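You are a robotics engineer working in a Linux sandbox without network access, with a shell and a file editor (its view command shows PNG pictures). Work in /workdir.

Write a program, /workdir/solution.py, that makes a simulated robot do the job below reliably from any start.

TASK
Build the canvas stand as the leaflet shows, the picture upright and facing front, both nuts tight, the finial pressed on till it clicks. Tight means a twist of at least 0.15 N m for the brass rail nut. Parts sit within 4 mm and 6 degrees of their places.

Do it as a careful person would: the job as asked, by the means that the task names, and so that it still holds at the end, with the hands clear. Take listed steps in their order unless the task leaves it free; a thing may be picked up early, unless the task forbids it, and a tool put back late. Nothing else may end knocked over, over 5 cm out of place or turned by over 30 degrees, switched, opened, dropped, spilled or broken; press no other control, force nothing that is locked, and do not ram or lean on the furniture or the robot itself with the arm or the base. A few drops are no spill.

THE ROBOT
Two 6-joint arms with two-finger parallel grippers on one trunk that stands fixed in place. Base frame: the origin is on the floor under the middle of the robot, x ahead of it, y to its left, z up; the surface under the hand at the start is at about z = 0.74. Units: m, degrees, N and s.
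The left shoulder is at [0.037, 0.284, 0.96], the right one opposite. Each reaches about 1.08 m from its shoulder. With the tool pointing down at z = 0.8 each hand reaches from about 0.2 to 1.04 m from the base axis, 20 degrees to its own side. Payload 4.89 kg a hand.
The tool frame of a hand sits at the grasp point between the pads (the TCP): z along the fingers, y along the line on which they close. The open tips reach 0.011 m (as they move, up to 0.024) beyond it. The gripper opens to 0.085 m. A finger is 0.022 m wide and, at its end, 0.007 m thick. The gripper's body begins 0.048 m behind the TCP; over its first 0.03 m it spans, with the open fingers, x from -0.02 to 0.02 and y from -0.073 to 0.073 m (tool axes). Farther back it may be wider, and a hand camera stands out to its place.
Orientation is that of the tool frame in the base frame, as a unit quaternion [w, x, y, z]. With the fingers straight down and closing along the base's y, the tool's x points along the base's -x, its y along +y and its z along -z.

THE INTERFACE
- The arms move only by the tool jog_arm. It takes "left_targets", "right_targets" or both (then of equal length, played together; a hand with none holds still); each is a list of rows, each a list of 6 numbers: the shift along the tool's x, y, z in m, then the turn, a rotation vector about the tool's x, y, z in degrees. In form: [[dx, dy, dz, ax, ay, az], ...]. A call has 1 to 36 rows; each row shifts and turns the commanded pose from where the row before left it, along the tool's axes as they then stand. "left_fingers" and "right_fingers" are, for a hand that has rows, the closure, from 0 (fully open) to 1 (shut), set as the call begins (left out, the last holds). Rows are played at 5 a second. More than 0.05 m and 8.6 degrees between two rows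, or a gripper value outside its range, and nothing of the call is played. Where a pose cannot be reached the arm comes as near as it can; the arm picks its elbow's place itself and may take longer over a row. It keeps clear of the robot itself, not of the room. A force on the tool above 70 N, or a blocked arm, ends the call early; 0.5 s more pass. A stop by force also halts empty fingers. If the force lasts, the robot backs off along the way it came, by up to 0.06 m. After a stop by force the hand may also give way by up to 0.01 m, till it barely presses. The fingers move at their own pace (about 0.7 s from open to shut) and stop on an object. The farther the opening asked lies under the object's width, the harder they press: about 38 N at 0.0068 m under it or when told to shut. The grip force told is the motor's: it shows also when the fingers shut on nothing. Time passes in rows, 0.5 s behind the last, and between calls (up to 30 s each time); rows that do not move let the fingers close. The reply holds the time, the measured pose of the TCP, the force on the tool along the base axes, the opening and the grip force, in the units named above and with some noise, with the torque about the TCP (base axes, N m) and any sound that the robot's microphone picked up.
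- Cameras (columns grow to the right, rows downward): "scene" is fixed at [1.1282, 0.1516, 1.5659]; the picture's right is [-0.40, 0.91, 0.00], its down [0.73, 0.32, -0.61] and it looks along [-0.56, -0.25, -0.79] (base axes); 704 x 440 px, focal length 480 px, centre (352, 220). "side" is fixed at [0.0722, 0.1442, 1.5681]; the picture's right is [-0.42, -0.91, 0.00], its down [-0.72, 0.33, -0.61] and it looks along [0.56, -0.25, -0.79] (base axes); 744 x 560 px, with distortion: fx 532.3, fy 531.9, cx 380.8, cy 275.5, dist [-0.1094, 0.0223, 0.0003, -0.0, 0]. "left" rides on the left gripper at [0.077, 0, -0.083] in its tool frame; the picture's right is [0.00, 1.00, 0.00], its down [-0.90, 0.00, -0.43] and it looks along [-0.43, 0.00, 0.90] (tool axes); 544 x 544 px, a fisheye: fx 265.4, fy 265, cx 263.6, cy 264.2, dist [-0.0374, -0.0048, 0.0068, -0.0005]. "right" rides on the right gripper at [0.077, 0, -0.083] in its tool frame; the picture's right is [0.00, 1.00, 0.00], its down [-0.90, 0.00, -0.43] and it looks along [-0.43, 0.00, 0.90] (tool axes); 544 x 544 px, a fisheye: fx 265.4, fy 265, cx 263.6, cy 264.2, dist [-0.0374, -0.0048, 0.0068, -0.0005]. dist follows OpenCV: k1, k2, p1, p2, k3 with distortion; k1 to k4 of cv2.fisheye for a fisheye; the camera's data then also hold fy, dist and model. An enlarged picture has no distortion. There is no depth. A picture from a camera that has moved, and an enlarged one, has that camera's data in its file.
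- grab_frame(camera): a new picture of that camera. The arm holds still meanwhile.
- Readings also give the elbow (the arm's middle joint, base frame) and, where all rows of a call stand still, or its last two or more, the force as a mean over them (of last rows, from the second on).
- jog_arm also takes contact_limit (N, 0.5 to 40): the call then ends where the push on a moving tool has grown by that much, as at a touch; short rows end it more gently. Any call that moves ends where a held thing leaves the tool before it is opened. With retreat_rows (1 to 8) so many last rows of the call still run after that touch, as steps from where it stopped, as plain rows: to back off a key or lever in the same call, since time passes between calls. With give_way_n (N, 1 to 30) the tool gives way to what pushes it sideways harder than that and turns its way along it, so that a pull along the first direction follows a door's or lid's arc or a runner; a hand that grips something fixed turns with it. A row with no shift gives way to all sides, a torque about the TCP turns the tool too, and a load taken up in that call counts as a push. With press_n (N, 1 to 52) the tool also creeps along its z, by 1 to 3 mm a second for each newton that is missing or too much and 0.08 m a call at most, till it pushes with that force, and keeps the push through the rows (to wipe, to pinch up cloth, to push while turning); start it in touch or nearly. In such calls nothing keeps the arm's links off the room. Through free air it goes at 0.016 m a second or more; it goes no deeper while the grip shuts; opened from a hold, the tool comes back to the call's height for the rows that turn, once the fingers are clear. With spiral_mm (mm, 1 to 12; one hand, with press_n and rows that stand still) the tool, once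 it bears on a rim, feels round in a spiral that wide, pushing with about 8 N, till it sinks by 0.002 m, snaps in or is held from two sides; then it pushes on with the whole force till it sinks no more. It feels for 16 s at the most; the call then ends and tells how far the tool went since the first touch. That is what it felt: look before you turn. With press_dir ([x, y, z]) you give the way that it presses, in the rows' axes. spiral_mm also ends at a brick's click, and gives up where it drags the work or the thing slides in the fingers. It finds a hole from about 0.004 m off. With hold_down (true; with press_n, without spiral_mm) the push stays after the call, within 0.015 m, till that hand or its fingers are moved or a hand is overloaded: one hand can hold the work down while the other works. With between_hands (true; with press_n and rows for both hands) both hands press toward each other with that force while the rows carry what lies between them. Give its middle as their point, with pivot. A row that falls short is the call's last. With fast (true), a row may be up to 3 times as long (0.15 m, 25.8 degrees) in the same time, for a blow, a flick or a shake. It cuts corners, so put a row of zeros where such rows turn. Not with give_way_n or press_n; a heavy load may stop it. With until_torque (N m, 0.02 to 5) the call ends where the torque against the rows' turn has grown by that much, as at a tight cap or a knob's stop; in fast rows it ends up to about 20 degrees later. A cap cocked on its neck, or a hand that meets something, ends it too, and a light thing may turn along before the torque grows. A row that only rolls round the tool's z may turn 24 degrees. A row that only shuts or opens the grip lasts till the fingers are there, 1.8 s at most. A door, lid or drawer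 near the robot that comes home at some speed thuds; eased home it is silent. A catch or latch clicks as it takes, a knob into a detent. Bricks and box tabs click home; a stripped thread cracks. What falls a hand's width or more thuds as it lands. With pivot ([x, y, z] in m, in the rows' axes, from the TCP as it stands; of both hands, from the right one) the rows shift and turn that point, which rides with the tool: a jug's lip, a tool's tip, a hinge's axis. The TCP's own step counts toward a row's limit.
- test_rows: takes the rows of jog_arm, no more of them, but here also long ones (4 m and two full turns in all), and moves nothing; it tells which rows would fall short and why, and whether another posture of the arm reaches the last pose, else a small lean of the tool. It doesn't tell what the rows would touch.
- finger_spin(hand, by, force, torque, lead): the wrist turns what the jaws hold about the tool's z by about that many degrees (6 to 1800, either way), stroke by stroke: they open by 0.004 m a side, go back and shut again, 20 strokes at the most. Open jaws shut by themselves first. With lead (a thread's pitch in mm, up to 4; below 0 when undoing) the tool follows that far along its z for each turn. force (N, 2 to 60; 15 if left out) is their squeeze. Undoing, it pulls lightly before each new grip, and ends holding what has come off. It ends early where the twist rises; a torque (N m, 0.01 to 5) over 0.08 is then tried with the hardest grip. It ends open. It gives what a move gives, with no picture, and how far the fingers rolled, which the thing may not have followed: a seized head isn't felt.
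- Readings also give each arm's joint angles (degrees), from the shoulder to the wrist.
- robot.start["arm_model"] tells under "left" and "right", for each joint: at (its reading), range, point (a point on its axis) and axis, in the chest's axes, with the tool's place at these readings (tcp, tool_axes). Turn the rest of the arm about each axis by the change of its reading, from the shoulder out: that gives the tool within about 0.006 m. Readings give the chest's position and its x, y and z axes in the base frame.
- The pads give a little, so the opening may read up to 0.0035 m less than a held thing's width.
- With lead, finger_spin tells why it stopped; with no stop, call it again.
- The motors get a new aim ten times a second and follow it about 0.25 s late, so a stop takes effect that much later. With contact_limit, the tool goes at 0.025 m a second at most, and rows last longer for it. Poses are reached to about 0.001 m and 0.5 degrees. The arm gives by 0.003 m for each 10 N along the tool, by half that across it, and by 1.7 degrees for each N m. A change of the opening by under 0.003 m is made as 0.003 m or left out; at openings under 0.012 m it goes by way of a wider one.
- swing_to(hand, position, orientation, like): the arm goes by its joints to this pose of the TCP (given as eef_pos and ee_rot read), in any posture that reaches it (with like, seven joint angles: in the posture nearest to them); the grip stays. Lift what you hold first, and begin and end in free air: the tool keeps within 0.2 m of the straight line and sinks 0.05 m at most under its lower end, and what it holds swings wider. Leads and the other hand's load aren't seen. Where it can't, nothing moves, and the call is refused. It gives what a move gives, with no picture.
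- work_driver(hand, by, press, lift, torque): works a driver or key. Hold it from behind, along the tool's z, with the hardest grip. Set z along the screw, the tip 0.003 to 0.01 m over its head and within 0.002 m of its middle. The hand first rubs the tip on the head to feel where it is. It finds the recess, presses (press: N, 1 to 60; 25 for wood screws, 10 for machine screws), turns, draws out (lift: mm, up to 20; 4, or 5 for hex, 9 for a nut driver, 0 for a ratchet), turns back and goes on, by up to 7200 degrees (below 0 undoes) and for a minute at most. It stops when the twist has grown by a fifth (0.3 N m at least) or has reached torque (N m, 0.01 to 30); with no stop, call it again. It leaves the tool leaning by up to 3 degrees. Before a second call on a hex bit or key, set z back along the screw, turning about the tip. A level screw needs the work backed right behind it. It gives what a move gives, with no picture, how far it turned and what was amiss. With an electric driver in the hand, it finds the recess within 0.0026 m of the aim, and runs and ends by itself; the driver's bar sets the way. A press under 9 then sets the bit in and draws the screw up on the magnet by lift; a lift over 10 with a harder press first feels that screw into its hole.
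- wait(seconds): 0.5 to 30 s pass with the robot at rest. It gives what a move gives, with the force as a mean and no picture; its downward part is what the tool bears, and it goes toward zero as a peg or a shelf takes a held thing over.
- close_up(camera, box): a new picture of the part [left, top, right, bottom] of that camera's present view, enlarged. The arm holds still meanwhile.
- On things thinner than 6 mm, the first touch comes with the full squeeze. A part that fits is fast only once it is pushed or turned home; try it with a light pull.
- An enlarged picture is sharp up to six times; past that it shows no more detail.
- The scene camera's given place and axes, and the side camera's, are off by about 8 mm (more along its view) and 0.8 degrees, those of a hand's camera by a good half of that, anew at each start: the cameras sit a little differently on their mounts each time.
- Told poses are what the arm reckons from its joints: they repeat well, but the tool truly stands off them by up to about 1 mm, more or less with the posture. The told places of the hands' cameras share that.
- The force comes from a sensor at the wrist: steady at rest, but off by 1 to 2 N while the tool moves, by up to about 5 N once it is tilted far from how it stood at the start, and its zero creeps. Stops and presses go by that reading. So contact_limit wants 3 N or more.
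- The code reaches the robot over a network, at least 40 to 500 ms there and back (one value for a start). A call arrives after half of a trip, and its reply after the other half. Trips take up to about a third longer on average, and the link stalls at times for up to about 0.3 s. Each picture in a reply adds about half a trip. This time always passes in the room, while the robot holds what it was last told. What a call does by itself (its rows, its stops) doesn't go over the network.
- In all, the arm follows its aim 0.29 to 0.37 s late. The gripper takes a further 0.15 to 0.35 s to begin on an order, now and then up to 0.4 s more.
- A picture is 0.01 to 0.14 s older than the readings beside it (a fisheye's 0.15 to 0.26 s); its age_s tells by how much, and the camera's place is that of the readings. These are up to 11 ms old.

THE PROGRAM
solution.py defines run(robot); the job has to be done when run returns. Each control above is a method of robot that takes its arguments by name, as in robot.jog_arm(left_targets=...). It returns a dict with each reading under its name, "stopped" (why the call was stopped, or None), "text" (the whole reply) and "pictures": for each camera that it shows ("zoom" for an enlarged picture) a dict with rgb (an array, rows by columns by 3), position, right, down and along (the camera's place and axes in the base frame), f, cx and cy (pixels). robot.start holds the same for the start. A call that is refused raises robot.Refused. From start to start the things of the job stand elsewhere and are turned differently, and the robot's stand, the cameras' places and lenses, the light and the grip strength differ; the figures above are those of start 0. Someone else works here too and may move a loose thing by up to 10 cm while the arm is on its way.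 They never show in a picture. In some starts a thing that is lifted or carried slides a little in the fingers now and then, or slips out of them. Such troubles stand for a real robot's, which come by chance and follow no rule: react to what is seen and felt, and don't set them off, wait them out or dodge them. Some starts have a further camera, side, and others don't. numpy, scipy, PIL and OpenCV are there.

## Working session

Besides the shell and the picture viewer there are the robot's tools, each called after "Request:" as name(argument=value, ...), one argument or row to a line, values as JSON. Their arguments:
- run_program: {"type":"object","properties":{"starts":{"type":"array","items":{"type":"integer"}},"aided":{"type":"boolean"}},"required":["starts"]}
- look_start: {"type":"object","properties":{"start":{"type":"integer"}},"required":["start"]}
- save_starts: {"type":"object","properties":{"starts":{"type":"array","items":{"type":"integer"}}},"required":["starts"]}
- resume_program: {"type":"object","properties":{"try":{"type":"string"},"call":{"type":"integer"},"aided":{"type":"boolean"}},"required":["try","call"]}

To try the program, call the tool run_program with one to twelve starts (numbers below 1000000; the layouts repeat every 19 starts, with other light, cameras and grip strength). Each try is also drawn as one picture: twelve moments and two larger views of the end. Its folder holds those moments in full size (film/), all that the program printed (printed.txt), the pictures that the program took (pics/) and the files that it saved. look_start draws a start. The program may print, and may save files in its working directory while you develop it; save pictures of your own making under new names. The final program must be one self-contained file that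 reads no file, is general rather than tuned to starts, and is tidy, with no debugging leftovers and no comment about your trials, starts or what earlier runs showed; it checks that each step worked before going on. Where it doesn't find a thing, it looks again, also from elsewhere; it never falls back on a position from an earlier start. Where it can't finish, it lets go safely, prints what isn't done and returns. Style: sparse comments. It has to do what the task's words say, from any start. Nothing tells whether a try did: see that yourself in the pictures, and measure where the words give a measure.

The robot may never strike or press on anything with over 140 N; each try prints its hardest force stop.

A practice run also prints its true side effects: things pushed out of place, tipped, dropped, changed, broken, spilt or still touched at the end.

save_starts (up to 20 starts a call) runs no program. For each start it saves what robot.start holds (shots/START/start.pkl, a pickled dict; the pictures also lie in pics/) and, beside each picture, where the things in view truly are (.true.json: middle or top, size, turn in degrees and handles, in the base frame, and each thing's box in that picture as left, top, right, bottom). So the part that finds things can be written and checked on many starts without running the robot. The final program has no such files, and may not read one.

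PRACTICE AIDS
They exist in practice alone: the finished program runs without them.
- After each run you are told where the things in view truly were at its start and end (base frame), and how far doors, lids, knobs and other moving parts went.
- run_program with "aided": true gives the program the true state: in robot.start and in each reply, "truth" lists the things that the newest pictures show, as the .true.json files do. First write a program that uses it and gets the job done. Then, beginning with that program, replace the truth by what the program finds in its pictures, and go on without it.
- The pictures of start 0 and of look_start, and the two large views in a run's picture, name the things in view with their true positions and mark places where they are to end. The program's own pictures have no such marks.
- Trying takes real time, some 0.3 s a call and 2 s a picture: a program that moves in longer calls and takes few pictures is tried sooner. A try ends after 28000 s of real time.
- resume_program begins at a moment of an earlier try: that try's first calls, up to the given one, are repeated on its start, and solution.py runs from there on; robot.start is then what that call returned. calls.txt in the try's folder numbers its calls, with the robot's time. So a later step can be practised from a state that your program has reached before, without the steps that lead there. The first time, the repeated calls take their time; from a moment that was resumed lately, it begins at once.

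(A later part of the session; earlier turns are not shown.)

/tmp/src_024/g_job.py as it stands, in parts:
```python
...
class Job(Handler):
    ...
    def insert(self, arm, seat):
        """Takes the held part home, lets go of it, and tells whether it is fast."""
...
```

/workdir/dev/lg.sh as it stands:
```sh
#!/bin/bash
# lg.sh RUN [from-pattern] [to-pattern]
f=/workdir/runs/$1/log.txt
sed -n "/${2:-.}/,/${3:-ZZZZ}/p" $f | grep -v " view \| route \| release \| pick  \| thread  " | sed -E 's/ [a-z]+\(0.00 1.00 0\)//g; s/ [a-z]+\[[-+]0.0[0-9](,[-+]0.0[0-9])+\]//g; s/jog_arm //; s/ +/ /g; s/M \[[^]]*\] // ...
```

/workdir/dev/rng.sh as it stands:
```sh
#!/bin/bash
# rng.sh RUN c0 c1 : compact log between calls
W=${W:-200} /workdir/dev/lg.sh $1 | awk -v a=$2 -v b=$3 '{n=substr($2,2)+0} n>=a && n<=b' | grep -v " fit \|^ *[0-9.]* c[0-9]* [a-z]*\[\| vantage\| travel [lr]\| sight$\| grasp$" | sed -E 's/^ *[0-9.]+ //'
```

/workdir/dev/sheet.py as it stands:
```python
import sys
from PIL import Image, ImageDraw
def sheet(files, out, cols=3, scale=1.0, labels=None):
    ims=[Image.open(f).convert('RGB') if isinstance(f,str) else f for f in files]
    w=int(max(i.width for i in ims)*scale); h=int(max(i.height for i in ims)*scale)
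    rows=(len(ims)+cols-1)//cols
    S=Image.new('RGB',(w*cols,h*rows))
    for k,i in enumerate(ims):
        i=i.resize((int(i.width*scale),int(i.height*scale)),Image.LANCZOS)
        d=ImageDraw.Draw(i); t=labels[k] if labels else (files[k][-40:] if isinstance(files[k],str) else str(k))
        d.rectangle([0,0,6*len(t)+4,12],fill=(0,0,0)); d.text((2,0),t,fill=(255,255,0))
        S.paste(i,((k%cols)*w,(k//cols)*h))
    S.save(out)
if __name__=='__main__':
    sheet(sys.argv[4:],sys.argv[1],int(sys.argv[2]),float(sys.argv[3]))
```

Request:
run_program(
  starts=[133,134,136,137,139,140,143,144,145,147,149,150],
)

```text
start 133: the program ran to its end; ended at 1561 s after 529 calls; force stops 0; side effects: none; picture: runs/024_start133/film.png
truly, at the start (base frame, m): easel foot middle [0.593, -0.185, 0.767], turned -178.0 degrees; easel upright middle [0.741, -0.134, 0.747], turned 175.0 degrees; ledge peg middle [0.665, -0.021, 0.758], turned 99.0 degrees; easel upright middle [0.794, -0.172, 0.747], turned -176.0 degrees; ledge peg middle [0.49, 0.024, 0.758], turned 22.0 degrees; canvas ledge middle [0.405, -0.16, 0.751], turned -90.0 degrees; easel top rail middle [0.915, -0.096, 0.747], turned 84.0 degrees; easel mast middle [0.839, -0.168, 0.746], turned 180.0 degrees; little sunset canvas middle [0.31, -0.187, 0.838], turned 65.0 degrees; canvas clamp middle [0.299, -0.039, 0.752], turned -119.0 degrees; blue dipper pot middle [0.404, -0.01, 0.765], turned -62.0 degrees; brass rail nut middle [0.626, -0.018, 0.747], turned -102.0 degrees; brass rail nut middle [0.55, -0.034, 0.747], turned 113.0 degrees; mast finial middle [0.47, -0.05, 0.752], turned -63.0 degrees; leaflet middle [0.6, -0.391, 0.873], turned -180.0 degrees; leaflet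 middle [0.555, -0.589, 0.873], turned 0.0 degrees
truly, at the end (base frame, m): easel foot middle [0.593, -0.186, 0.767], turned -178.0 degrees; easel upright middle [0.677, -0.229, 0.865], turned -178.0 degrees; ledge peg middle [0.513, -0.218, 0.814], turned -180.0 degrees; easel upright middle [0.513, -0.235, 0.865], turned -178.0 degrees; ledge peg middle [0.676, -0.212, 0.814], turned -4.0 degrees; canvas ledge middle [0.594, -0.213, 0.833], turned -178.0 degrees; easel top rail middle [0.595, -0.249, 0.951], turned 2.0 degrees; easel mast middle [0.595, -0.241, 0.908], turned -178.0 degrees; little sunset canvas middle [0.595, -0.221, 0.927], turned -177.0 degrees; canvas clamp middle [0.595, -0.249, 1.019], turned -178.0 degrees; blue dipper pot middle [0.591, -0.13, 0.781], turned 119.0 degrees; brass rail nut middle [0.678, -0.248, 0.965], turned 46.0 degrees; brass rail nut middle [0.514, -0.254, 0.965], turned -113.0 degrees; mast finial middle [0.597, -0.269, 1.057], turned 63.0 degrees; leaflet middle [0.555, -0.589, 0.873], turned 0.0 degrees
truly, parts that move: brown carton right wall turns from 90 (shut) to 0 (open) degrees: 2 at the start, 2 to 2 on the way, 2 at the end
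[1552 c527] The canvas stand is built.
1561.0 calls 529 cpu 165 wall 2761

start 134: the program ran to its end; ended at 1651 s after 613 calls; force stops 0; side effects: none; picture: runs/024_start134/film.png
truly, at the start (base frame, m): easel foot middle [0.653, -0.158, 0.767], turned 175.0 degrees; easel upright middle [0.8, -0.155, 0.747], turned -180.0 degrees; ledge peg middle [0.497, 0.011, 0.758], turned 74.0 degrees; easel upright middle [0.848, -0.143, 0.747], turned 178.0 degrees; ledge peg middle [0.384, -0.059, 0.758], turned -115.0 degrees; canvas ledge middle [0.482, -0.165, 0.751], turned -96.0 degrees; easel top rail middle [0.983, -0.246, 0.747], turned 81.0 degrees; easel mast middle [0.915, -0.173, 0.746], turned -178.0 degrees; little sunset canvas middle [0.363, -0.256, 0.838], turned 90.0 degrees; canvas clamp middle [0.388, -0.129, 0.752], turned 106.0 degrees; blue dipper pot middle [0.325, 0.008, 0.765], turned -80.0 degrees; brass rail nut middle [0.683, -0.018, 0.747], turned -39.0 degrees; brass rail nut middle [0.598, -0.02, 0.747], turned 72.0 degrees; mast finial middle [0.542, -0.025, 0.752], turned 90.0 degrees; leaflet middle [0.65, -0.39, 0.873], turned -180.0 degrees; leaflet middle [0.605, -0.589, 0.873], turned 0.0 degrees
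truly, at the end (base frame, m): easel foot middle [0.652, -0.162, 0.767], turned 175.0 degrees; easel upright middle [0.567, -0.2, 0.865], turned 174.0 degrees; ledge peg middle [0.568, -0.182, 0.814], turned -7.0 degrees; easel upright middle [0.73, -0.215, 0.865], turned 174.0 degrees; ledge peg middle [0.732, -0.198, 0.814], turned 1.0 degrees; canvas ledge middle [0.65, -0.189, 0.833], turned 175.0 degrees; easel top rail middle [0.646, -0.225, 0.951], turned 175.0 degrees; easel mast middle [0.648, -0.216, 0.908], turned 175.0 degrees; little sunset canvas middle [0.65, -0.198, 0.927], turned 175.0 degrees; canvas clamp middle [0.647, -0.224, 1.019], turned 175.0 degrees; blue dipper pot middle [0.657, -0.106, 0.781], turned 7.0 degrees; brass rail nut middle [0.565, -0.219, 0.965], turned -137.0 degrees; brass rail nut middle [0.728, -0.234, 0.965], turned 47.0 degrees; mast finial middle [0.645, -0.244, 1.057], turned 112.0 degrees; leaflet middle [0.605, -0.589, 0.873], turned 0.0 degrees
truly, parts that move: brown carton right wall turns from 90 (shut) to 0 (open) degrees: 2 at the start, 2 to 2 on the way, 2 at the end
[1642 c611] The canvas stand is built.
1651.1 calls 613 cpu 190 wall 2965

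start 136: the program ran to its end; ended at 1520 s after 532 calls; force stops 0; side effects: none; picture: runs/024_start136/film.png
truly, at the start (base frame, m): easel foot middle [0.589, 0.021, 0.767], turned -176.0 degrees; easel upright middle [0.751, 0.046, 0.747], turned 178.0 degrees; ledge peg middle [0.71, 0.15, 0.758], turned 154.0 degrees; easel upright middle [0.795, 0.064, 0.747], turned 179.0 degrees; ledge peg middle [0.667, 0.203, 0.758], turned 127.0 degrees; canvas ledge middle [0.408, 0.055, 0.751], turned -92.0 degrees; easel top rail middle [0.933, 0.116, 0.747], turned -88.0 degrees; easel mast middle [0.852, 0.066, 0.746], turned -177.0 degrees; little sunset canvas middle [0.304, -0.009, 0.838], turned 76.0 degrees; canvas clamp middle [0.312, 0.106, 0.752], turned -102.0 degrees; blue dipper pot middle [0.29, 0.186, 0.765], turned -122.0 degrees; brass rail nut middle [0.618, 0.198, 0.747], turned 148.0 degrees; brass rail nut middle [0.559, 0.188, 0.747], turned 71.0 degrees; mast finial middle [0.495, 0.185, 0.752], turned -155.0 degrees; leaflet middle [0.6, -0.191, 0.873], turned -180.0 degrees; leaflet middle [0.557, -0.389, 0.873], turned 0.0 degrees
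truly, at the end (base frame, m): easel foot middle [0.589, 0.018, 0.767], turned -175.0 degrees; easel upright middle [0.675, -0.02, 0.865], turned -176.0 degrees; ledge peg middle [0.51, -0.018, 0.814], turned -170.0 degrees; easel upright middle [0.511, -0.035, 0.865], turned -176.0 degrees; ledge peg middle [0.673, -0.004, 0.814], turned -175.0 degrees; canvas ledge middle [0.591, -0.009, 0.833], turned -175.0 degrees; easel top rail middle [0.594, -0.044, 0.951], turned 5.0 degrees; easel mast middle [0.594, -0.036, 0.909], turned -175.0 degrees; little sunset canvas middle [0.592, -0.016, 0.928], turned -175.0 degrees; canvas clamp middle [0.594, -0.043, 1.019], turned -175.0 degrees; blue dipper pot middle [0.585, 0.074, 0.781], turned -90.0 degrees; brass rail nut middle [0.512, -0.052, 0.965], turned -13.0 degrees; brass rail nut middle [0.676, -0.038, 0.965], turned 20.0 degrees; mast finial middle [0.596, -0.063, 1.057], turned -59.0 degrees
[365 c148] Setback: the part left the fingers
[531 c230] Setback: the part left the fingers
[1366 c463] Setback: the part left the fingers
[1509 c530] The canvas stand is built.
1520.1 calls 532 cpu 222 wall 2776

start 137: the program ran to its end; ended at 1595 s after 569 calls; force stops 0; side effects: none; picture: runs/024_start137/film.png
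truly, at the start (base frame, m): easel foot middle [0.532, -0.162, 0.767], turned 175.0 degrees; easel upright middle [0.683, -0.13, 0.747], turned -177.0 degrees; ledge peg middle [0.74, -0.008, 0.758], turned -125.0 degrees; easel upright middle [0.734, -0.157, 0.747], turned -180.0 degrees; ledge peg middle [0.619, -0.01, 0.758], turned -42.0 degrees; canvas ledge middle [0.346, -0.141, 0.751], turned -84.0 degrees; easel top rail middle [0.88, -0.105, 0.747], turned 93.0 degrees; easel mast middle [0.798, -0.183, 0.746], turned 178.0 degrees; little sunset canvas middle [0.255, -0.322, 0.838], turned 107.0 degrees; canvas clamp middle [0.22, -0.119, 0.752], turned -84.0 degrees; blue dipper pot middle [0.237, -0.03, 0.765], turned 158.0 degrees; brass rail nut middle [0.55, -0.016, 0.747], turned -86.0 degrees; brass rail nut middle [0.5, 0.003, 0.747], turned 76.0 degrees; mast finial middle [0.432, -0.033, 0.752], turned 98.0 degrees; leaflet middle [0.551, -0.382, 0.873], turned 179.0 degrees; leaflet middle [0.505, -0.589, 0.873], turned 0.0 degrees
truly, at the end (base frame, m): easel foot middle [0.532, -0.163, 0.767], turned 175.0 degrees; easel upright middle [0.61, -0.216, 0.865], turned 174.0 degrees; ledge peg middle [0.611, -0.199, 0.814], turned 173.0 degrees; easel upright middle [0.447, -0.202, 0.865], turned 175.0 degrees; ledge peg middle [0.448, -0.185, 0.814], turned -4.0 degrees; canvas ledge middle [0.53, -0.19, 0.833], turned 175.0 degrees; easel top rail middle [0.527, -0.226, 0.951], turned -5.0 degrees; easel mast middle [0.528, -0.217, 0.909], turned 175.0 degrees; little sunset canvas middle [0.529, -0.199, 0.927], turned 175.0 degrees; canvas clamp middle [0.527, -0.225, 1.02], turned 175.0 degrees; blue dipper pot middle [0.537, -0.107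, 0.781], turned -116.0 degrees; brass rail nut middle [0.445, -0.22, 0.965], turned -79.0 degrees; brass rail nut middle [0.608, -0.234, 0.965], turned -155.0 degrees; mast finial middle [0.526, -0.245, 1.057], turned -171.0 degrees; leaflet middle [0.505, -0.589, 0.873], turned 0.0 degrees
truly, parts that move: brown carton right wall turns from 90 (shut) to 0 (open) degrees: 2 at the start, 2 to 2 on the way, 2 at the end; brown carton right bottom flap turns from 90 (shut) to 0 (open) degrees: -0 at the start, -0 to -0 on the way, -0 at the end
[568 c241] Setback: the rail is not where it was
[1586 c567] The canvas stand is built.
1595.1 calls 569 cpu 178 wall 2827

start 139: the program ran to its end; ended at 1345 s after 513 calls; force stops 0; side effects: none; picture: runs/024_start139/film.png
truly, at the start (base frame, m): easel foot middle [0.65, -0.02, 0.767], turned -180.0 degrees; easel upright middle [0.811, 0.035, 0.747], turned 178.0 degrees; ledge peg middle [0.698, 0.112, 0.758], turned 142.0 degrees; easel upright middle [0.856, 0.043, 0.747], turned -177.0 degrees; ledge peg middle [0.74, 0.117, 0.758], turned -157.0 degrees; canvas ledge middle [0.453, -0.023, 0.751], turned -94.0 degrees; easel top rail middle [0.964, 0.017, 0.747], turned -96.0 degrees; easel mast middle [0.905, -0.023, 0.746], turned -179.0 degrees; little sunset canvas middle [0.359, -0.14, 0.838], turned 77.0 degrees; canvas clamp middle [0.353, 0.009, 0.752], turned -174.0 degrees; blue dipper pot middle [0.351, 0.112, 0.765], turned 38.0 degrees; brass rail nut middle [0.652, 0.147, 0.747], turned 17.0 degrees; brass rail nut middle [0.562, 0.138, 0.747], turned 111.0 degrees; mast finial middle [0.478, 0.145, 0.752], turned 111.0 degrees; leaflet middle [0.65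, -0.241, 0.873], turned -180.0 degrees; leaflet middle [0.605, -0.439, 0.873], turned 0.0 degrees
truly, at the end (base frame, m): easel foot middle [0.65, -0.023, 0.767], turned -180.0 degrees; easel upright middle [0.732, -0.069, 0.865], turned 180.0 degrees; ledge peg middle [0.568, -0.053, 0.814], turned 157.0 degrees; easel upright middle [0.568, -0.07, 0.865], turned 180.0 degrees; ledge peg middle [0.732, -0.052, 0.814], turned 157.0 degrees; canvas ledge middle [0.65, -0.05, 0.833], turned -180.0 degrees; easel top rail middle [0.649, -0.086, 0.951], turned 0.0 degrees; easel mast middle [0.65, -0.078, 0.908], turned -180.0 degrees; little sunset canvas middle [0.65, -0.059, 0.927], turned -180.0 degrees; canvas clamp middle [0.649, -0.086, 1.019], turned -179.0 degrees; blue dipper pot middle [0.65, 0.033, 0.781], turned -142.0 degrees; brass rail nut middle [0.732, -0.088, 0.965], turned 160.0 degrees; brass rail nut middle [0.568, -0.088, 0.965], turned 108.0 degrees; mast finial middle [0.65, -0.106, 1.057], turned 65.0 degrees
[1335 c511] Not sure that the upright is still in its place.
[1335 c511] The canvas stand is built.
1344.6 calls 513 cpu 172 wall 2591

start 140: the program ran to its end; ended at 1572 s after 600 calls; force stops 0; side effects: none; picture: runs/024_start140/film.png
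truly, at the start (base frame, m): easel foot middle [0.644, -0.017, 0.767], turned -178.0 degrees; easel upright middle [0.8, -0.005, 0.747], turned -180.0 degrees; ledge peg middle [0.483, 0.12, 0.758], turned 146.0 degrees; easel upright middle [0.839, -0.003, 0.747], turned 178.0 degrees; ledge peg middle [0.447, 0.143, 0.758], turned 168.0 degrees; canvas ledge middle [0.455, -0.01, 0.751], turned -90.0 degrees; easel top rail middle [0.977, -0.071, 0.747], turned -80.0 degrees; easel mast middle [0.897, -0.004, 0.746], turned -176.0 degrees; little sunset canvas middle [0.359, -0.079, 0.838], turned 101.0 degrees; canvas clamp middle [0.367, 0.066, 0.752], turned -168.0 degrees; blue dipper pot middle [0.332, 0.138, 0.765], turned 93.0 degrees; brass rail nut middle [0.758, 0.13, 0.747], turned 75.0 degrees; brass rail nut middle [0.648, 0.135, 0.747], turned 122.0 degrees; mast finial middle [0.534, 0.124, 0.752], turned -50.0 degrees; leaflet middle [0.646, -0.228, 0.873], turned -179.0 degrees; slotted canvas block middle [0.359, -0.079, 0.756], turned -79.0 degrees
truly, at the end (base frame, m): easel foot middle [0.644, -0.018, 0.767], turned -179.0 degrees; easel upright middle [0.727, -0.061, 0.865], turned -180.0 degrees; ledge peg middle [0.563, -0.049, 0.814], turned -156.0 degrees; easel upright middle [0.564, -0.065, 0.865], turned -179.0 degrees; ledge peg middle [0.727, -0.044, 0.814], turned 174.0 degrees; canvas ledge middle [0.645, -0.045, 0.833], turned -178.0 degrees; easel top rail middle [0.645, -0.08, 0.951], turned 1.0 degrees; easel mast middle [0.646, -0.072, 0.909], turned -178.0 degrees; little sunset canvas middle [0.646, -0.052, 0.928], turned -179.0 degrees; canvas clamp middle [0.646, -0.079, 1.019], turned -178.0 degrees; blue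 dipper pot middle [0.643, 0.038, 0.781], turned 169.0 degrees; brass rail nut middle [0.564, -0.083, 0.965], turned -152.0 degrees; brass rail nut middle [0.728, -0.079, 0.965], turned -91.0 degrees; mast finial middle [0.647, -0.099, 1.057], turned -114.0 degrees; leaflet middle [0.605, -0.439, 0.873], turned 0.0 degrees
truly, parts that move: brown carton back wall turns from 90 (shut) to 0 (open) degrees: 178 at the start, 178 to 178 on the way, 178 at the end
[195 c73] Setback: the upright is not where it was
[1111 c361] Setback: the part left the fingers
[1563 c598] The canvas stand is built.
1571.8 calls 600 cpu 200 wall 2820

start 143: the program ran to its end; ended at 1444 s after 547 calls; force stops 0; side effects: none; picture: runs/024_start143/film.png
truly, at the start (base frame, m): easel foot middle [0.7, -0.12, 0.767], turned -180.0 degrees; easel upright middle [0.862, -0.113, 0.747], turned -178.0 degrees; ledge peg middle [0.559, -0.066, 0.758], turned 143.0 degrees; easel upright middle [0.9, -0.105, 0.747], turned -180.0 degrees; ledge peg middle [0.493, 0.06, 0.758], turned -49.0 degrees; canvas ledge middle [0.505, -0.11, 0.751], turned -90.0 degrees; easel top rail middle [1.029, -0.136, 0.747], turned -99.0 degrees; easel mast middle [0.946, -0.075, 0.746], turned -179.0 degrees; little sunset canvas middle [0.414, -0.262, 0.838], turned 105.0 degrees; canvas clamp middle [0.394, -0.102, 0.752], turned -145.0 degrees; blue dipper pot middle [0.384, 0.021, 0.765], turned -106.0 degrees; brass rail nut middle [0.699, 0.007, 0.747], turned 120.0 degrees; brass rail nut middle [0.759, 0.042, 0.747], turned -80.0 degrees; mast finial middle [0.583, 0.04, 0.752], turned 74.0 degrees; leaflet middle [0.699, -0.337, 0.873], turned -179.0 degrees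; leaflet middle [0.655, -0.539, 0.873], turned 0.0 degrees
truly, at the end (base frame, m): easel foot middle [0.7, -0.122, 0.767], turned 180.0 degrees; easel upright middle [0.782, -0.167, 0.865], turned 179.0 degrees; ledge peg middle [0.618, -0.151, 0.814], turned -175.0 degrees; easel upright middle [0.617, -0.167, 0.865], turned 179.0 degrees; ledge peg middle [0.782, -0.15, 0.814], turned 0.0 degrees; canvas ledge middle [0.7, -0.148, 0.833], turned 180.0 degrees; easel top rail middle [0.7, -0.183, 0.951], turned 180.0 degrees; easel mast middle [0.7, -0.176, 0.909], turned 180.0 degrees; little sunset canvas middle [0.7, -0.156, 0.928], turned 180.0 degrees; canvas clamp middle [0.7, -0.183, 1.019], turned 180.0 degrees; blue dipper pot middle [0.7, -0.065, 0.781], turned -15.0 degrees; brass rail nut middle [0.617, -0.185, 0.965], turned -1.0 degrees; brass rail nut middle [0.782, -0.185, 0.965], turned 62.0 degrees; mast finial middle [0.7, -0.203, 1.057], turned -110.0 degrees; leaflet middle [0.655, -0.539, 0.873], turned 0.0 degrees
[1434 c545] The canvas stand is built.
1444.2 calls 547 cpu 175 wall 2631

start 144: the program ran to its end; ended at 1468 s after 617 calls; force stops 0; side effects: none; picture: runs/024_start144/film.png
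truly, at the start (base frame, m): easel foot middle [0.664, -0.11, 0.767], turned -178.0 degrees; easel upright middle [0.813, -0.107, 0.747], turned 179.0 degrees; ledge peg middle [0.795, 0.027, 0.758], turned 0.0 degrees; easel upright middle [0.865, -0.043, 0.747], turned 177.0 degrees; ledge peg middle [0.593, 0.008, 0.758], turned 6.0 degrees; canvas ledge middle [0.477, -0.114, 0.751], turned -85.0 degrees; easel top rail middle [0.986, -0.018, 0.747], turned 91.0 degrees; easel mast middle [0.925, -0.168, 0.746], turned -176.0 degrees; little sunset canvas middle [0.36, -0.174, 0.838], turned 102.0 degrees; canvas clamp middle [0.375, -0.031, 0.752], turned 113.0 degrees; blue dipper pot middle [0.388, 0.048, 0.765], turned -86.0 degrees; brass rail nut middle [0.635, 0.046, 0.747], turned 120.0 degrees; brass rail nut middle [0.55, 0.038, 0.747], turned -97.0 degrees; mast finial middle [0.499, 0.051, 0.752], turned -137.0 degrees; leaflet middle [0.65, -0.341, 0.873], turned -180.0 degrees; slotted canvas block middle [0.36, -0.174, 0.756], turned -78.0 degrees
truly, at the end (base frame, m): easel foot middle [0.663, -0.111, 0.767], turned -178.0 degrees; easel upright middle [0.746, -0.154, 0.865], turned -179.0 degrees; ledge peg middle [0.746, -0.137, 0.814], turned 7.0 degrees; easel upright middle [0.583, -0.159, 0.865], turned -179.0 degrees; ledge peg middle [0.582, -0.143, 0.814], turned 3.0 degrees; canvas ledge middle [0.664, -0.138, 0.833], turned -178.0 degrees; easel top rail middle [0.665, -0.173, 0.951], turned -178.0 degrees; easel mast middle [0.665, -0.165, 0.908], turned -178.0 degrees; little sunset canvas middle [0.664, -0.147, 0.927], turned -178.0 degrees; canvas clamp middle [0.665, -0.173, 1.019], turned -178.0 degrees; blue dipper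 pot middle [0.661, -0.054, 0.781], turned 96.0 degrees; brass rail nut middle [0.584, -0.178, 0.965], turned 146.0 degrees; brass rail nut middle [0.747, -0.173, 0.965], turned 60.0 degrees; mast finial middle [0.666, -0.193, 1.057], turned 170.0 degrees; leaflet middle [0.605, -0.539, 0.873], turned 0.0 degrees
truly, parts that move: brown carton right wall turns from 90 (shut) to 0 (open) degrees: 2 at the start, 2 to 2 on the way, 2 at the end
[1149 c418] Setback: the mast does not go in
[1458 c614] The canvas stand is built.
1467.9 calls 617 cpu 234 wall 2829

start 145: the simulator could not run this start; take another

start 147: the program ran to its end; ended at 1433 s after 516 calls; force stops 0; side effects: none; picture: runs/024_start147/film.png
truly, at the start (base frame, m): easel foot middle [0.629, -0.012, 0.767], turned 3.0 degrees; easel upright middle [0.812, -0.005, 0.747], turned -180.0 degrees; ledge peg middle [0.761, 0.109, 0.758], turned -131.0 degrees; easel upright middle [0.852, -0.022, 0.747], turned -177.0 degrees; ledge peg middle [0.578, 0.132, 0.758], turned -75.0 degrees; canvas ledge middle [0.469, -0.015, 0.751], turned -90.0 degrees; easel top rail middle [0.979, 0.042, 0.747], turned -82.0 degrees; easel mast middle [0.9, -0.04, 0.746], turned 179.0 degrees; little sunset canvas middle [0.373, -0.11, 0.838], turned 91.0 degrees; canvas clamp middle [0.372, 0.047, 0.752], turned -120.0 degrees; blue dipper pot middle [0.344, 0.147, 0.765], turned -138.0 degrees; brass rail nut middle [0.691, 0.135, 0.747], turned 81.0 degrees; brass rail nut middle [0.62, 0.139, 0.747], turned 98.0 degrees; mast finial middle [0.486, 0.136, 0.752], turned 1.0 degrees; leaflet middle [0.65, -0.241, 0.873], turned -180.0 degrees; leaflet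 middle [0.605, -0.439, 0.873], turned 0.0 degrees
truly, at the end (base frame, m): easel foot middle [0.629, -0.01, 0.767], turned 2.0 degrees; easel upright middle [0.545, 0.033, 0.865], turned 2.0 degrees; ledge peg middle [0.546, 0.016, 0.814], turned -156.0 degrees; easel upright middle [0.708, 0.039, 0.865], turned -178.0 degrees; ledge peg middle [0.709, 0.022, 0.814], turned -4.0 degrees; canvas ledge middle [0.627, 0.017, 0.833], turned 2.0 degrees; easel top rail middle [0.626, 0.052, 0.951], turned 2.0 degrees; easel mast middle [0.627, 0.044, 0.909], turned 2.0 degrees; little sunset canvas middle [0.627, 0.024, 0.928], turned 2.0 degrees; canvas clamp middle [0.627, 0.052, 1.019], turned 2.0 degrees; blue dipper pot middle [0.632, -0.066, 0.781], turned -136.0 degrees; brass rail nut middle [0.708, 0.057, 0.965], turned 23.0 degrees; brass rail nut middle [0.544, 0.051, 0.965], turned 155.0 degrees; mast finial middle [0.626, 0.072, 1.057], turned 26.0 degrees
truly, parts that move: brown carton right bottom flap turns from 90 (shut) to 0 (open) degrees: -0 at the start, -0 to -0 on the way, -0 at the end
[1424 c514] The canvas stand is built.
1433.3 calls 516 cpu 188 wall 2662

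start 149: the program ran to its end; ended at 1337 s after 538 calls; force stops 0; side effects: none; picture: runs/024_start149/film.png
truly, at the start (base frame, m): easel foot middle [0.626, -0.125, 0.767], turned -175.0 degrees; easel upright middle [0.773, -0.056, 0.747], turned 178.0 degrees; ledge peg middle [0.87, 0.043, 0.758], turned 14.0 degrees; easel upright middle [0.844, -0.105, 0.747], turned -169.0 degrees; ledge peg middle [0.55, 0.011, 0.758], turned -110.0 degrees; canvas ledge middle [0.455, -0.11, 0.751], turned -90.0 degrees; easel top rail middle [0.976, -0.118, 0.747], turned -80.0 degrees; easel mast middle [0.909, -0.18, 0.746], turned 179.0 degrees; little sunset canvas middle [0.369, -0.282, 0.838], turned 70.0 degrees; canvas clamp middle [0.35, -0.13, 0.752], turned -174.0 degrees; blue dipper pot middle [0.374, -0.027, 0.765], turned 167.0 degrees; brass rail nut middle [0.684, 0.033, 0.747], turned -86.0 degrees; brass rail nut middle [0.597, 0.014, 0.747], turned 104.0 degrees; mast finial middle [0.467, 0.029, 0.752], turned -71.0 degrees; leaflet middle [0.65, -0.341, 0.873], turned -180.0 degrees; leaflet middle [0.605, -0.539, 0.873], turned 0.0 degrees
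truly, at the end (base frame, m): easel foot middle [0.626, -0.126, 0.767], turned -175.0 degrees; easel upright middle [0.711, -0.165, 0.865], turned -176.0 degrees; ledge peg middle [0.547, -0.162, 0.814], turned 10.0 degrees; easel upright middle [0.548, -0.179, 0.865], turned -176.0 degrees; ledge peg middle [0.71, -0.148, 0.814], turned 177.0 degrees; canvas ledge middle [0.628, -0.153, 0.833], turned -175.0 degrees; easel top rail middle [0.63, -0.188, 0.951], turned -175.0 degrees; easel mast middle [0.63, -0.18, 0.909], turned -175.0 degrees; little sunset canvas middle [0.628, -0.161, 0.927], turned -175.0 degrees; canvas clamp middle [0.631, -0.188, 1.02], turned -175.0 degrees; blue dipper pot middle [0.622, -0.071, 0.781], turned -8.0 degrees; brass rail nut middle [0.713, -0.183, 0.965], turned 63.0 degrees; brass rail nut middle [0.549, -0.197, 0.965], turned -94.0 degrees; mast finial middle [0.632, -0.208, 1.057], turned -8.0 degrees; leaflet middle [0.605, -0.539, 0.873], turned 0.0 degrees
[1327 c536] The canvas stand is built.
1336.7 calls 538 cpu 157 wall 2598

start 150: the program ran to its end; ended at 1526 s after 539 calls; force stops 0; side effects: none; picture: runs/024_start150/film.png
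truly, at the start (base frame, m): easel foot middle [0.609, -0.083, 0.767], turned -4.0 degrees; easel upright middle [0.763, -0.039, 0.747], turned -178.0 degrees; ledge peg middle [0.662, 0.084, 0.758], turned -70.0 degrees; easel upright middle [0.8, -0.055, 0.747], turned -180.0 degrees; ledge peg middle [0.808, 0.103, 0.758], turned 12.0 degrees; canvas ledge middle [0.429, -0.071, 0.751], turned -96.0 degrees; easel top rail middle [0.9, -0.019, 0.747], turned 95.0 degrees; easel mast middle [0.85, -0.054, 0.746], turned 180.0 degrees; little sunset canvas middle [0.315, -0.173, 0.838], turned 90.0 degrees; canvas clamp middle [0.283, 0.072, 0.752], turned 109.0 degrees; blue dipper pot middle [0.425, 0.084, 0.765], turned 104.0 degrees; brass rail nut middle [0.62, 0.053, 0.747], turned -74.0 degrees; brass rail nut middle [0.537, 0.097, 0.747], turned -12.0 degrees; mast finial middle [0.518, 0.045, 0.752], turned 91.0 degrees; leaflet middle [0.6, -0.291, 0.873], turned -180.0 degrees; leaflet middle [0.555, -0.489, 0.873], turned 0.0 degrees
truly, at the end (base frame, m): easel foot middle [0.608, -0.081, 0.767], turned -5.0 degrees; easel upright middle [0.53, -0.029, 0.865], turned -5.0 degrees; ledge peg middle [0.529, -0.046, 0.814], turned -28.0 degrees; easel upright middle [0.693, -0.042, 0.865], turned 175.0 degrees; ledge peg middle [0.692, -0.059, 0.814], turned 173.0 degrees; canvas ledge middle [0.611, -0.054, 0.833], turned -5.0 degrees; easel top rail middle [0.613, -0.019, 0.951], turned -4.0 degrees; easel mast middle [0.613, -0.027, 0.909], turned 175.0 degrees; little sunset canvas middle [0.61, -0.047, 0.928], turned -4.0 degrees; canvas clamp middle [0.614, -0.019, 1.019], turned -5.0 degrees; blue dipper pot middle [0.603, -0.137, 0.781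], turned 99.0 degrees; brass rail nut middle [0.695, -0.024, 0.965], turned -139.0 degrees; brass rail nut middle [0.532, -0.011, 0.965], turned -142.0 degrees; mast finial middle [0.616, 0.001, 1.057], turned 180.0 degrees; leaflet middle [0.555, -0.489, 0.873], turned 0.0 degrees
[1516 c537] The canvas stand is built.
1525.6 calls 539 cpu 185 wall 2867
```

```bash
cd /workdir; python3 - <<'E' | tail
import sys; sys.path.insert(0,'dev')
from sheet import sheet; from PIL import Image
ims=[Image.open('runs/024_start%d/film.png'%s).crop((0,600,640,1000)) for s in (133,136,139,143,144,147)]
sheet(ims,'/tmp/o.png',2,1.2,None)
E
grep -A14 " review" runs/024_start139/log.txt | cut -c1-200; grep -B3 " review" runs/024_start139/log.txt | cut -c1-500; W=200 dev/rng.sh 024_start144 372 425 | grep -v refit
```

```text
1335.4 c511 review ['upright']
   upright  seat [-0.   0.1  0.1 -0.3 -0.  -0.2] foot [-0.   0.1  0.1 -0.3 -0.  -0.2]
   upright  seat [ 0.3  0.1  0.1 -1.3  0.1  0.7] foot [ 0.3  0.1  0.1 -1.3  0.1  0.7]
   peg      seat [-0.4 -0.2 -0.3 -0.3  0.2  0.2] foot [-0.2  0.   0.1  0.1  0.   0.2]
   peg      seat [ 0.6 -0.5 -1.1 -1.1 -0.7 -0.2] foot [-0.   0.1  0.1  0.2  0.1 -0.1]
   ledge    seat [-0.2  0.1 -0.6  4.5 -0.1 -0.8] foot [-0.1  1.  -0.6  3.7 -0.1 -0. ]
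   rail     seat [ 0.3 -0.7  0.6  0.1 -0.1 -1.3] foot [ 0.5  1.9  0.7 -0.7 -0.1 -0.2]
   nut      seat [ 0.1 -0.5  0.7  0.2  0.1  0.2] foot [ 0.   0.7  0.8 -0.2  0.1  0. ]
   nut      seat [-0.6 -4.1  0.9  1.5 -0.  -0.7] foot [-0.   0.4  1.1  0.2  0.   0.1]
   mast     seat [-0.1  0.1  0.7  0.2 -0.2  0.3] foot [-0.2 -0.3  1.1 -0.5  0.   0.2]
   canvas   seat [ 0.  -0.2 -0.9 -0.2 -0.4  0.6] foot [-0.1 -0.2 -1.5 -1.2 -0.1  0.5]
   clamp    seat [ 0.4  0.1 -2.7 -1.2  0.   0.1] foot [ 0.2  2.  -1.6 -1.6  0.   0.3]
   pot      seat [-0.3 -1.  -0.4 -1.  -0.  -0. ] foot [-0.3 -1.  -0.4 -1.  -0.  -0. ]
   finial   seat [-0.1  0.8  0.1  2.2  0.3 -0.4] foot [-0.2  2.9  1.1  1.7  0.3 -0.1] 0.6s
1335.4 c511 PRINT Not sure that the upright is still in its place.
1335.4 c511 view 189 left f 366.7 eye [ 784.6  179.5 1077.9] faint 3.5 cam-tcp [ 0.6  0.5 -0.7]
1335.4 c511 fit 238 views [188, 189] foot(0.85 0.85 420) upright(0.83 1.00 50) upright(0.23 1.00 14) peg(0.00 0.00 0) peg(0.00 0.00 0) ledge(0.86 0.66 288) rail(0.81 0.66 87) nut(0.65 0.46 51) nut(0.80 0.71 67) mast(0.59 1.00 32) canvas(0.85 0.53 170) clamp(0.88 0.81 248) pot(0.83 0.44 185) finial(0.74 0.53 45) 0.3s
1335.4 c511        foot[+0.03,+0.41,-0.27,+0.26,+0.02,-0.24] upright[-0.05,+0.06,+0.08,-0.34,-0.01,-0.21] upright[+0.28,+0.13,+0.10,-1.26,+0.07,+0.74] peg[+0.00,+0.00,+0.00,-0.00,+0.00,+0.00] peg[+0.00,+0.00,-0.00,-0.00,-0.00,+0.00] ledge[-0.24,+0.88,-0.22,+0.80,-0.08,-0.11] rail[+0.21,+1.60,+0.38,-0.59,-0.07,-0.29] nut[-0.76,+0.55,+0.82,-0.11,-0.11,+0.00] nut[+0.19,-0.12,+1.01,+0.39,+0.12,-0.00] mast[-0.01,-0.00,+0.81,+0.02,-0.26,+0.20] canvas[-0.09,-0.69,-0.81,-0.77,-0.48,+0.50] clamp[+0.64,-0
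1335.4 c511 review ['upright']
c372 l 1 d [-1.4 -0.2 1.4] -> [ 666.3 -199.9 1222.3] F [-0.9 2.7 -6.2] w 22.0/25 
c374 measure True seat->part [ -2.41 5.2 219.92 1.49 0.07 0.22] slid [-2.4 0.1 -1.2 0.1 1.2 -0.1] foot [ 664.7 -109.9 -0.3]
c375 l 3 d [ 6.6 -2. 5.1] {'lim': 9} -> [ 664.8 -199.8 1215.3] F [-0.6 2.7 -5.9] w 22.0/24 
c377 measure True seat->part [ -0.12 0.56 215.46 0.5 -0.03 0.25] slid [ 0. 0.1 0.7 0.1 1.4 -0.1] foot [ 664.9 -110.3 -1.1]
c377 approach
c378 l 6 d [ 9.7 -0.1 7.7] {'lim': 9} -> [ 664.5 -198.9 1204. ] F [-0.4 2.7 -5.1] w 22.0/25 
c380 measure True seat->part [ -0.38 2.86 200.12 0.18 0.17 -0.31] slid [-1.6 0.1 -0.5 0.1 1.9 -0.1] foot [ 664.7 -109.4 0.5]
c381 l 2 d [ 0.3 0.2 -2.3] -> [ 665.6 -197. 1204.6] F [-1. 1.6 -5.2] w 22.0/24 
c382 l 8 d [ 6.5 -0. 4. ] {'lim': 6} -> [ 666. -195.8 1197.1] F [-1.4 2.5 -5.7] w 22.0/25 
c383 l 36 d [91.1 -1. 56. ] {'lim': 9} -> [ 665.4 -184.2 1134.7] F [ 0.2 2. -4.1] w 22.0/25 row 25 TOUCH
c385 measure True seat->part [ -0.2 -2.13 129.19 -1.21 0.06 0.01] slid [-2. 0.1 -0.7 0. 1. 0.1] foot [ 664.2 -110.7 -0.2]
c386 l 1 d [-5.9 0. -3.7] -> [ 664.9 -185.8 1141.2] F [-1.5 3. -5.7] w 22.0/26 
c387 l 20 d [49.6 0.4 26.7] {'lim': 9} -> [ 664.8 -183.8 1134.9] F [-1.1 2.4 -4.7] w 22.0/25 row 6 TOUCH
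c389 measure True seat->part [ -0. -2.57 128.56 -0.9 0.14 -0.01] slid [-2.6 0.1 -1.1 0. 0.9 0.1] foot [ 663.9 -110.7 0.1]
c390 l 1 d [-5.9 0. -3.7] -> [ 664.5 -185.3 1141.3] F [-0.9 2.1 -6. ] w 22.0/25 
c391 l 20 d [47.6 0.6 27.8] {'lim': 9} -> [ 664.7 -183.9 1135.3] F [-0.6 1.7 -4.5] w 22.0/25 row 6 TOUCH
c393 measure True seat->part [ -0.36 -2.32 128.61 -1.04 0.18 -0.03] slid [-2.5 0.1 -0.9 -0. 0.8 0.2] foot [ 663.7 -111.4 -0.2]
c394 l 1 d [-5.9 0. -3.7] -> [ 665.1 -184.9 1141.4] F [-0.6 2.6 -6.5] w 22.0/25 
c395 l 20 d [48.9 -0.4 26.6] {'lim': 9} -> [ 664.5 -183.2 1134.6] F [-1.2 1.9 -4.7] w 22.0/25 row 6 TOUCH
c397 measure True seat->part [ -0.13 -2.5 128.29 -0.91 0.18 0.04] slid [-2.7 0.1 -1. -0. 0.7 0.2] foot [ 664. -111.3 -0.2]
c398 l 1 d [-6. 0. -3.7] -> [ 664.2 -184.7 1141.1] F [-0.6 2.3 -5.8] w 22.0/25 
c399 l 20 d [48.2 -0.2 26.8] {'lim': 9} -> [ 664.7 -182.1 1134.7] F [-1.4 1.9 -4.4] w 22.0/25 row 6 TOUCH
c401 measure True seat->part [ 0.41 -2.17 128.88 -0.56 -0.01 -0.01] slid [-2.4 0.1 -0.5 0. 0.5 0.1] foot [ 664.3 -110.3 -0.3]
c402 l 1 d [-6. 0. -3.6] -> [ 664.8 -185.2 1141.7] F [-0.8 2.7 -6.9] w 22.0/25 
c403 l 20 d [49. 1.2 27.6] {'lim': 9} -> [ 664.6 -183.1 1134.8] F [-0.4 2.2 -5. ] w 22.0/25 row 6 TOUCH
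c405 measure True seat->part [ -0.46 -2.25 129.05 -0.61 -0.02 -0.15] slid [-2.3 0.1 -0.4 0. 0.3 0.1] foot [ 664.1 -110.2 -0.4]
c406 l 1 d [-6. 0. -3.6] -> [ 664.7 -184.7 1140.8] F [-1.4 2.6 -5.4] w 22.0/25 
c407 l 20 d [47.5 -0.4 28.9] {'lim': 9} -> [ 664.3 -182.7 1134.6] F [-0.4 2.2 -3.9] w 22.0/25 row 6 TOUCH
c409 measure True seat->part [ 0.07 -2.04 129.38 -0.36 0.07 -0.05] slid [-2. 0.1 0.1 -0. 0.2 0.2] foot [ 664.1 -109.9 -0.4]
c410 l 1 d [-6. 0. -3.6] -> [ 665. -184.3 1141.2] F [-0.5 2. -5.9] w 22.0/25 
c411 l 20 d [49.5 -0.4 27.1] {'lim': 9} -> [ 664.7 -182.3 1134.5] F [-0.2 1.8 -4.1] w 22.0/25 row 6 TOUCH
c413 measure True seat->part [ -0.32 -2.09 129.37 -0.35 0.04 -0.21] slid [-2.1 0.1 -0. -0. 0.1 0.1] foot [ 664. -109.9 -0.3]
c414 l 1 d [-6. 0. -3.5] -> [ 664.5 -183.8 1141.4] F [-0.8 2.1 -5.7] w 22.0/25 
c415 l 20 d [48.5 -0.3 28.8] {'lim': 9} -> [ 664.3 -182.4 1134.6] F [-0.3 2. -4.5] w 22.0/25 row 6 TOUCH
c417 measure True seat->part [ 0.05 -2.01 129.4 -0.39 0.04 -0.24] slid [-1.9 0.1 0.2 -0.1 -0.1 0.2] foot [ 664.4 -110. -0.4]
c418 l 1 d [-6. 0. -3.5] -> [ 664.9 -183.9 1141.1] F [-0.6 3.1 -6.4] w 22.0/25 
c418 !! thread Trouble the mast does not go in
c418 PRINT Setback: the mast does not go in
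c419 l 22 d [-73.2 0.3 -42.9] {'lim': 15} -> [ 665.4 -198.8 1224.6] F [-0.1 1.7 -6.3] w 22.0/25 
c420 l 22 d [160.1 339.9 221.5] -> [728.9 51. 823.6] F [ 1.8 0.1 -2.1] w 22.0/25 
c422 l 10 d [-24.8 -2.7 39.1] {'lim': 5} -> [731.7 48.2 777.3] F [ 1.6 1.1 -2.9] w 22.0/25 
c423 l 16 d [-7.1 0.3 13.8] {'lim': 3.5} -> [731.3 47.7 769.6] F [ 1.7 0.4 -2.3] w 22.0/25 row 11 TOUCH
c424 l 1 d [0 0 0] {'left_fingers': 0.64} -> [731.3 47.7 769.7] F [ 1.7 0.5 -2.2] w 30.0/0 
c425 l 7 d [ -0. 0. -70.] -> [764.7 53.8 830.4] F [ 1.4 1.1 -2.3] w 30.0/0 
c425 set_down
c425 unload
```

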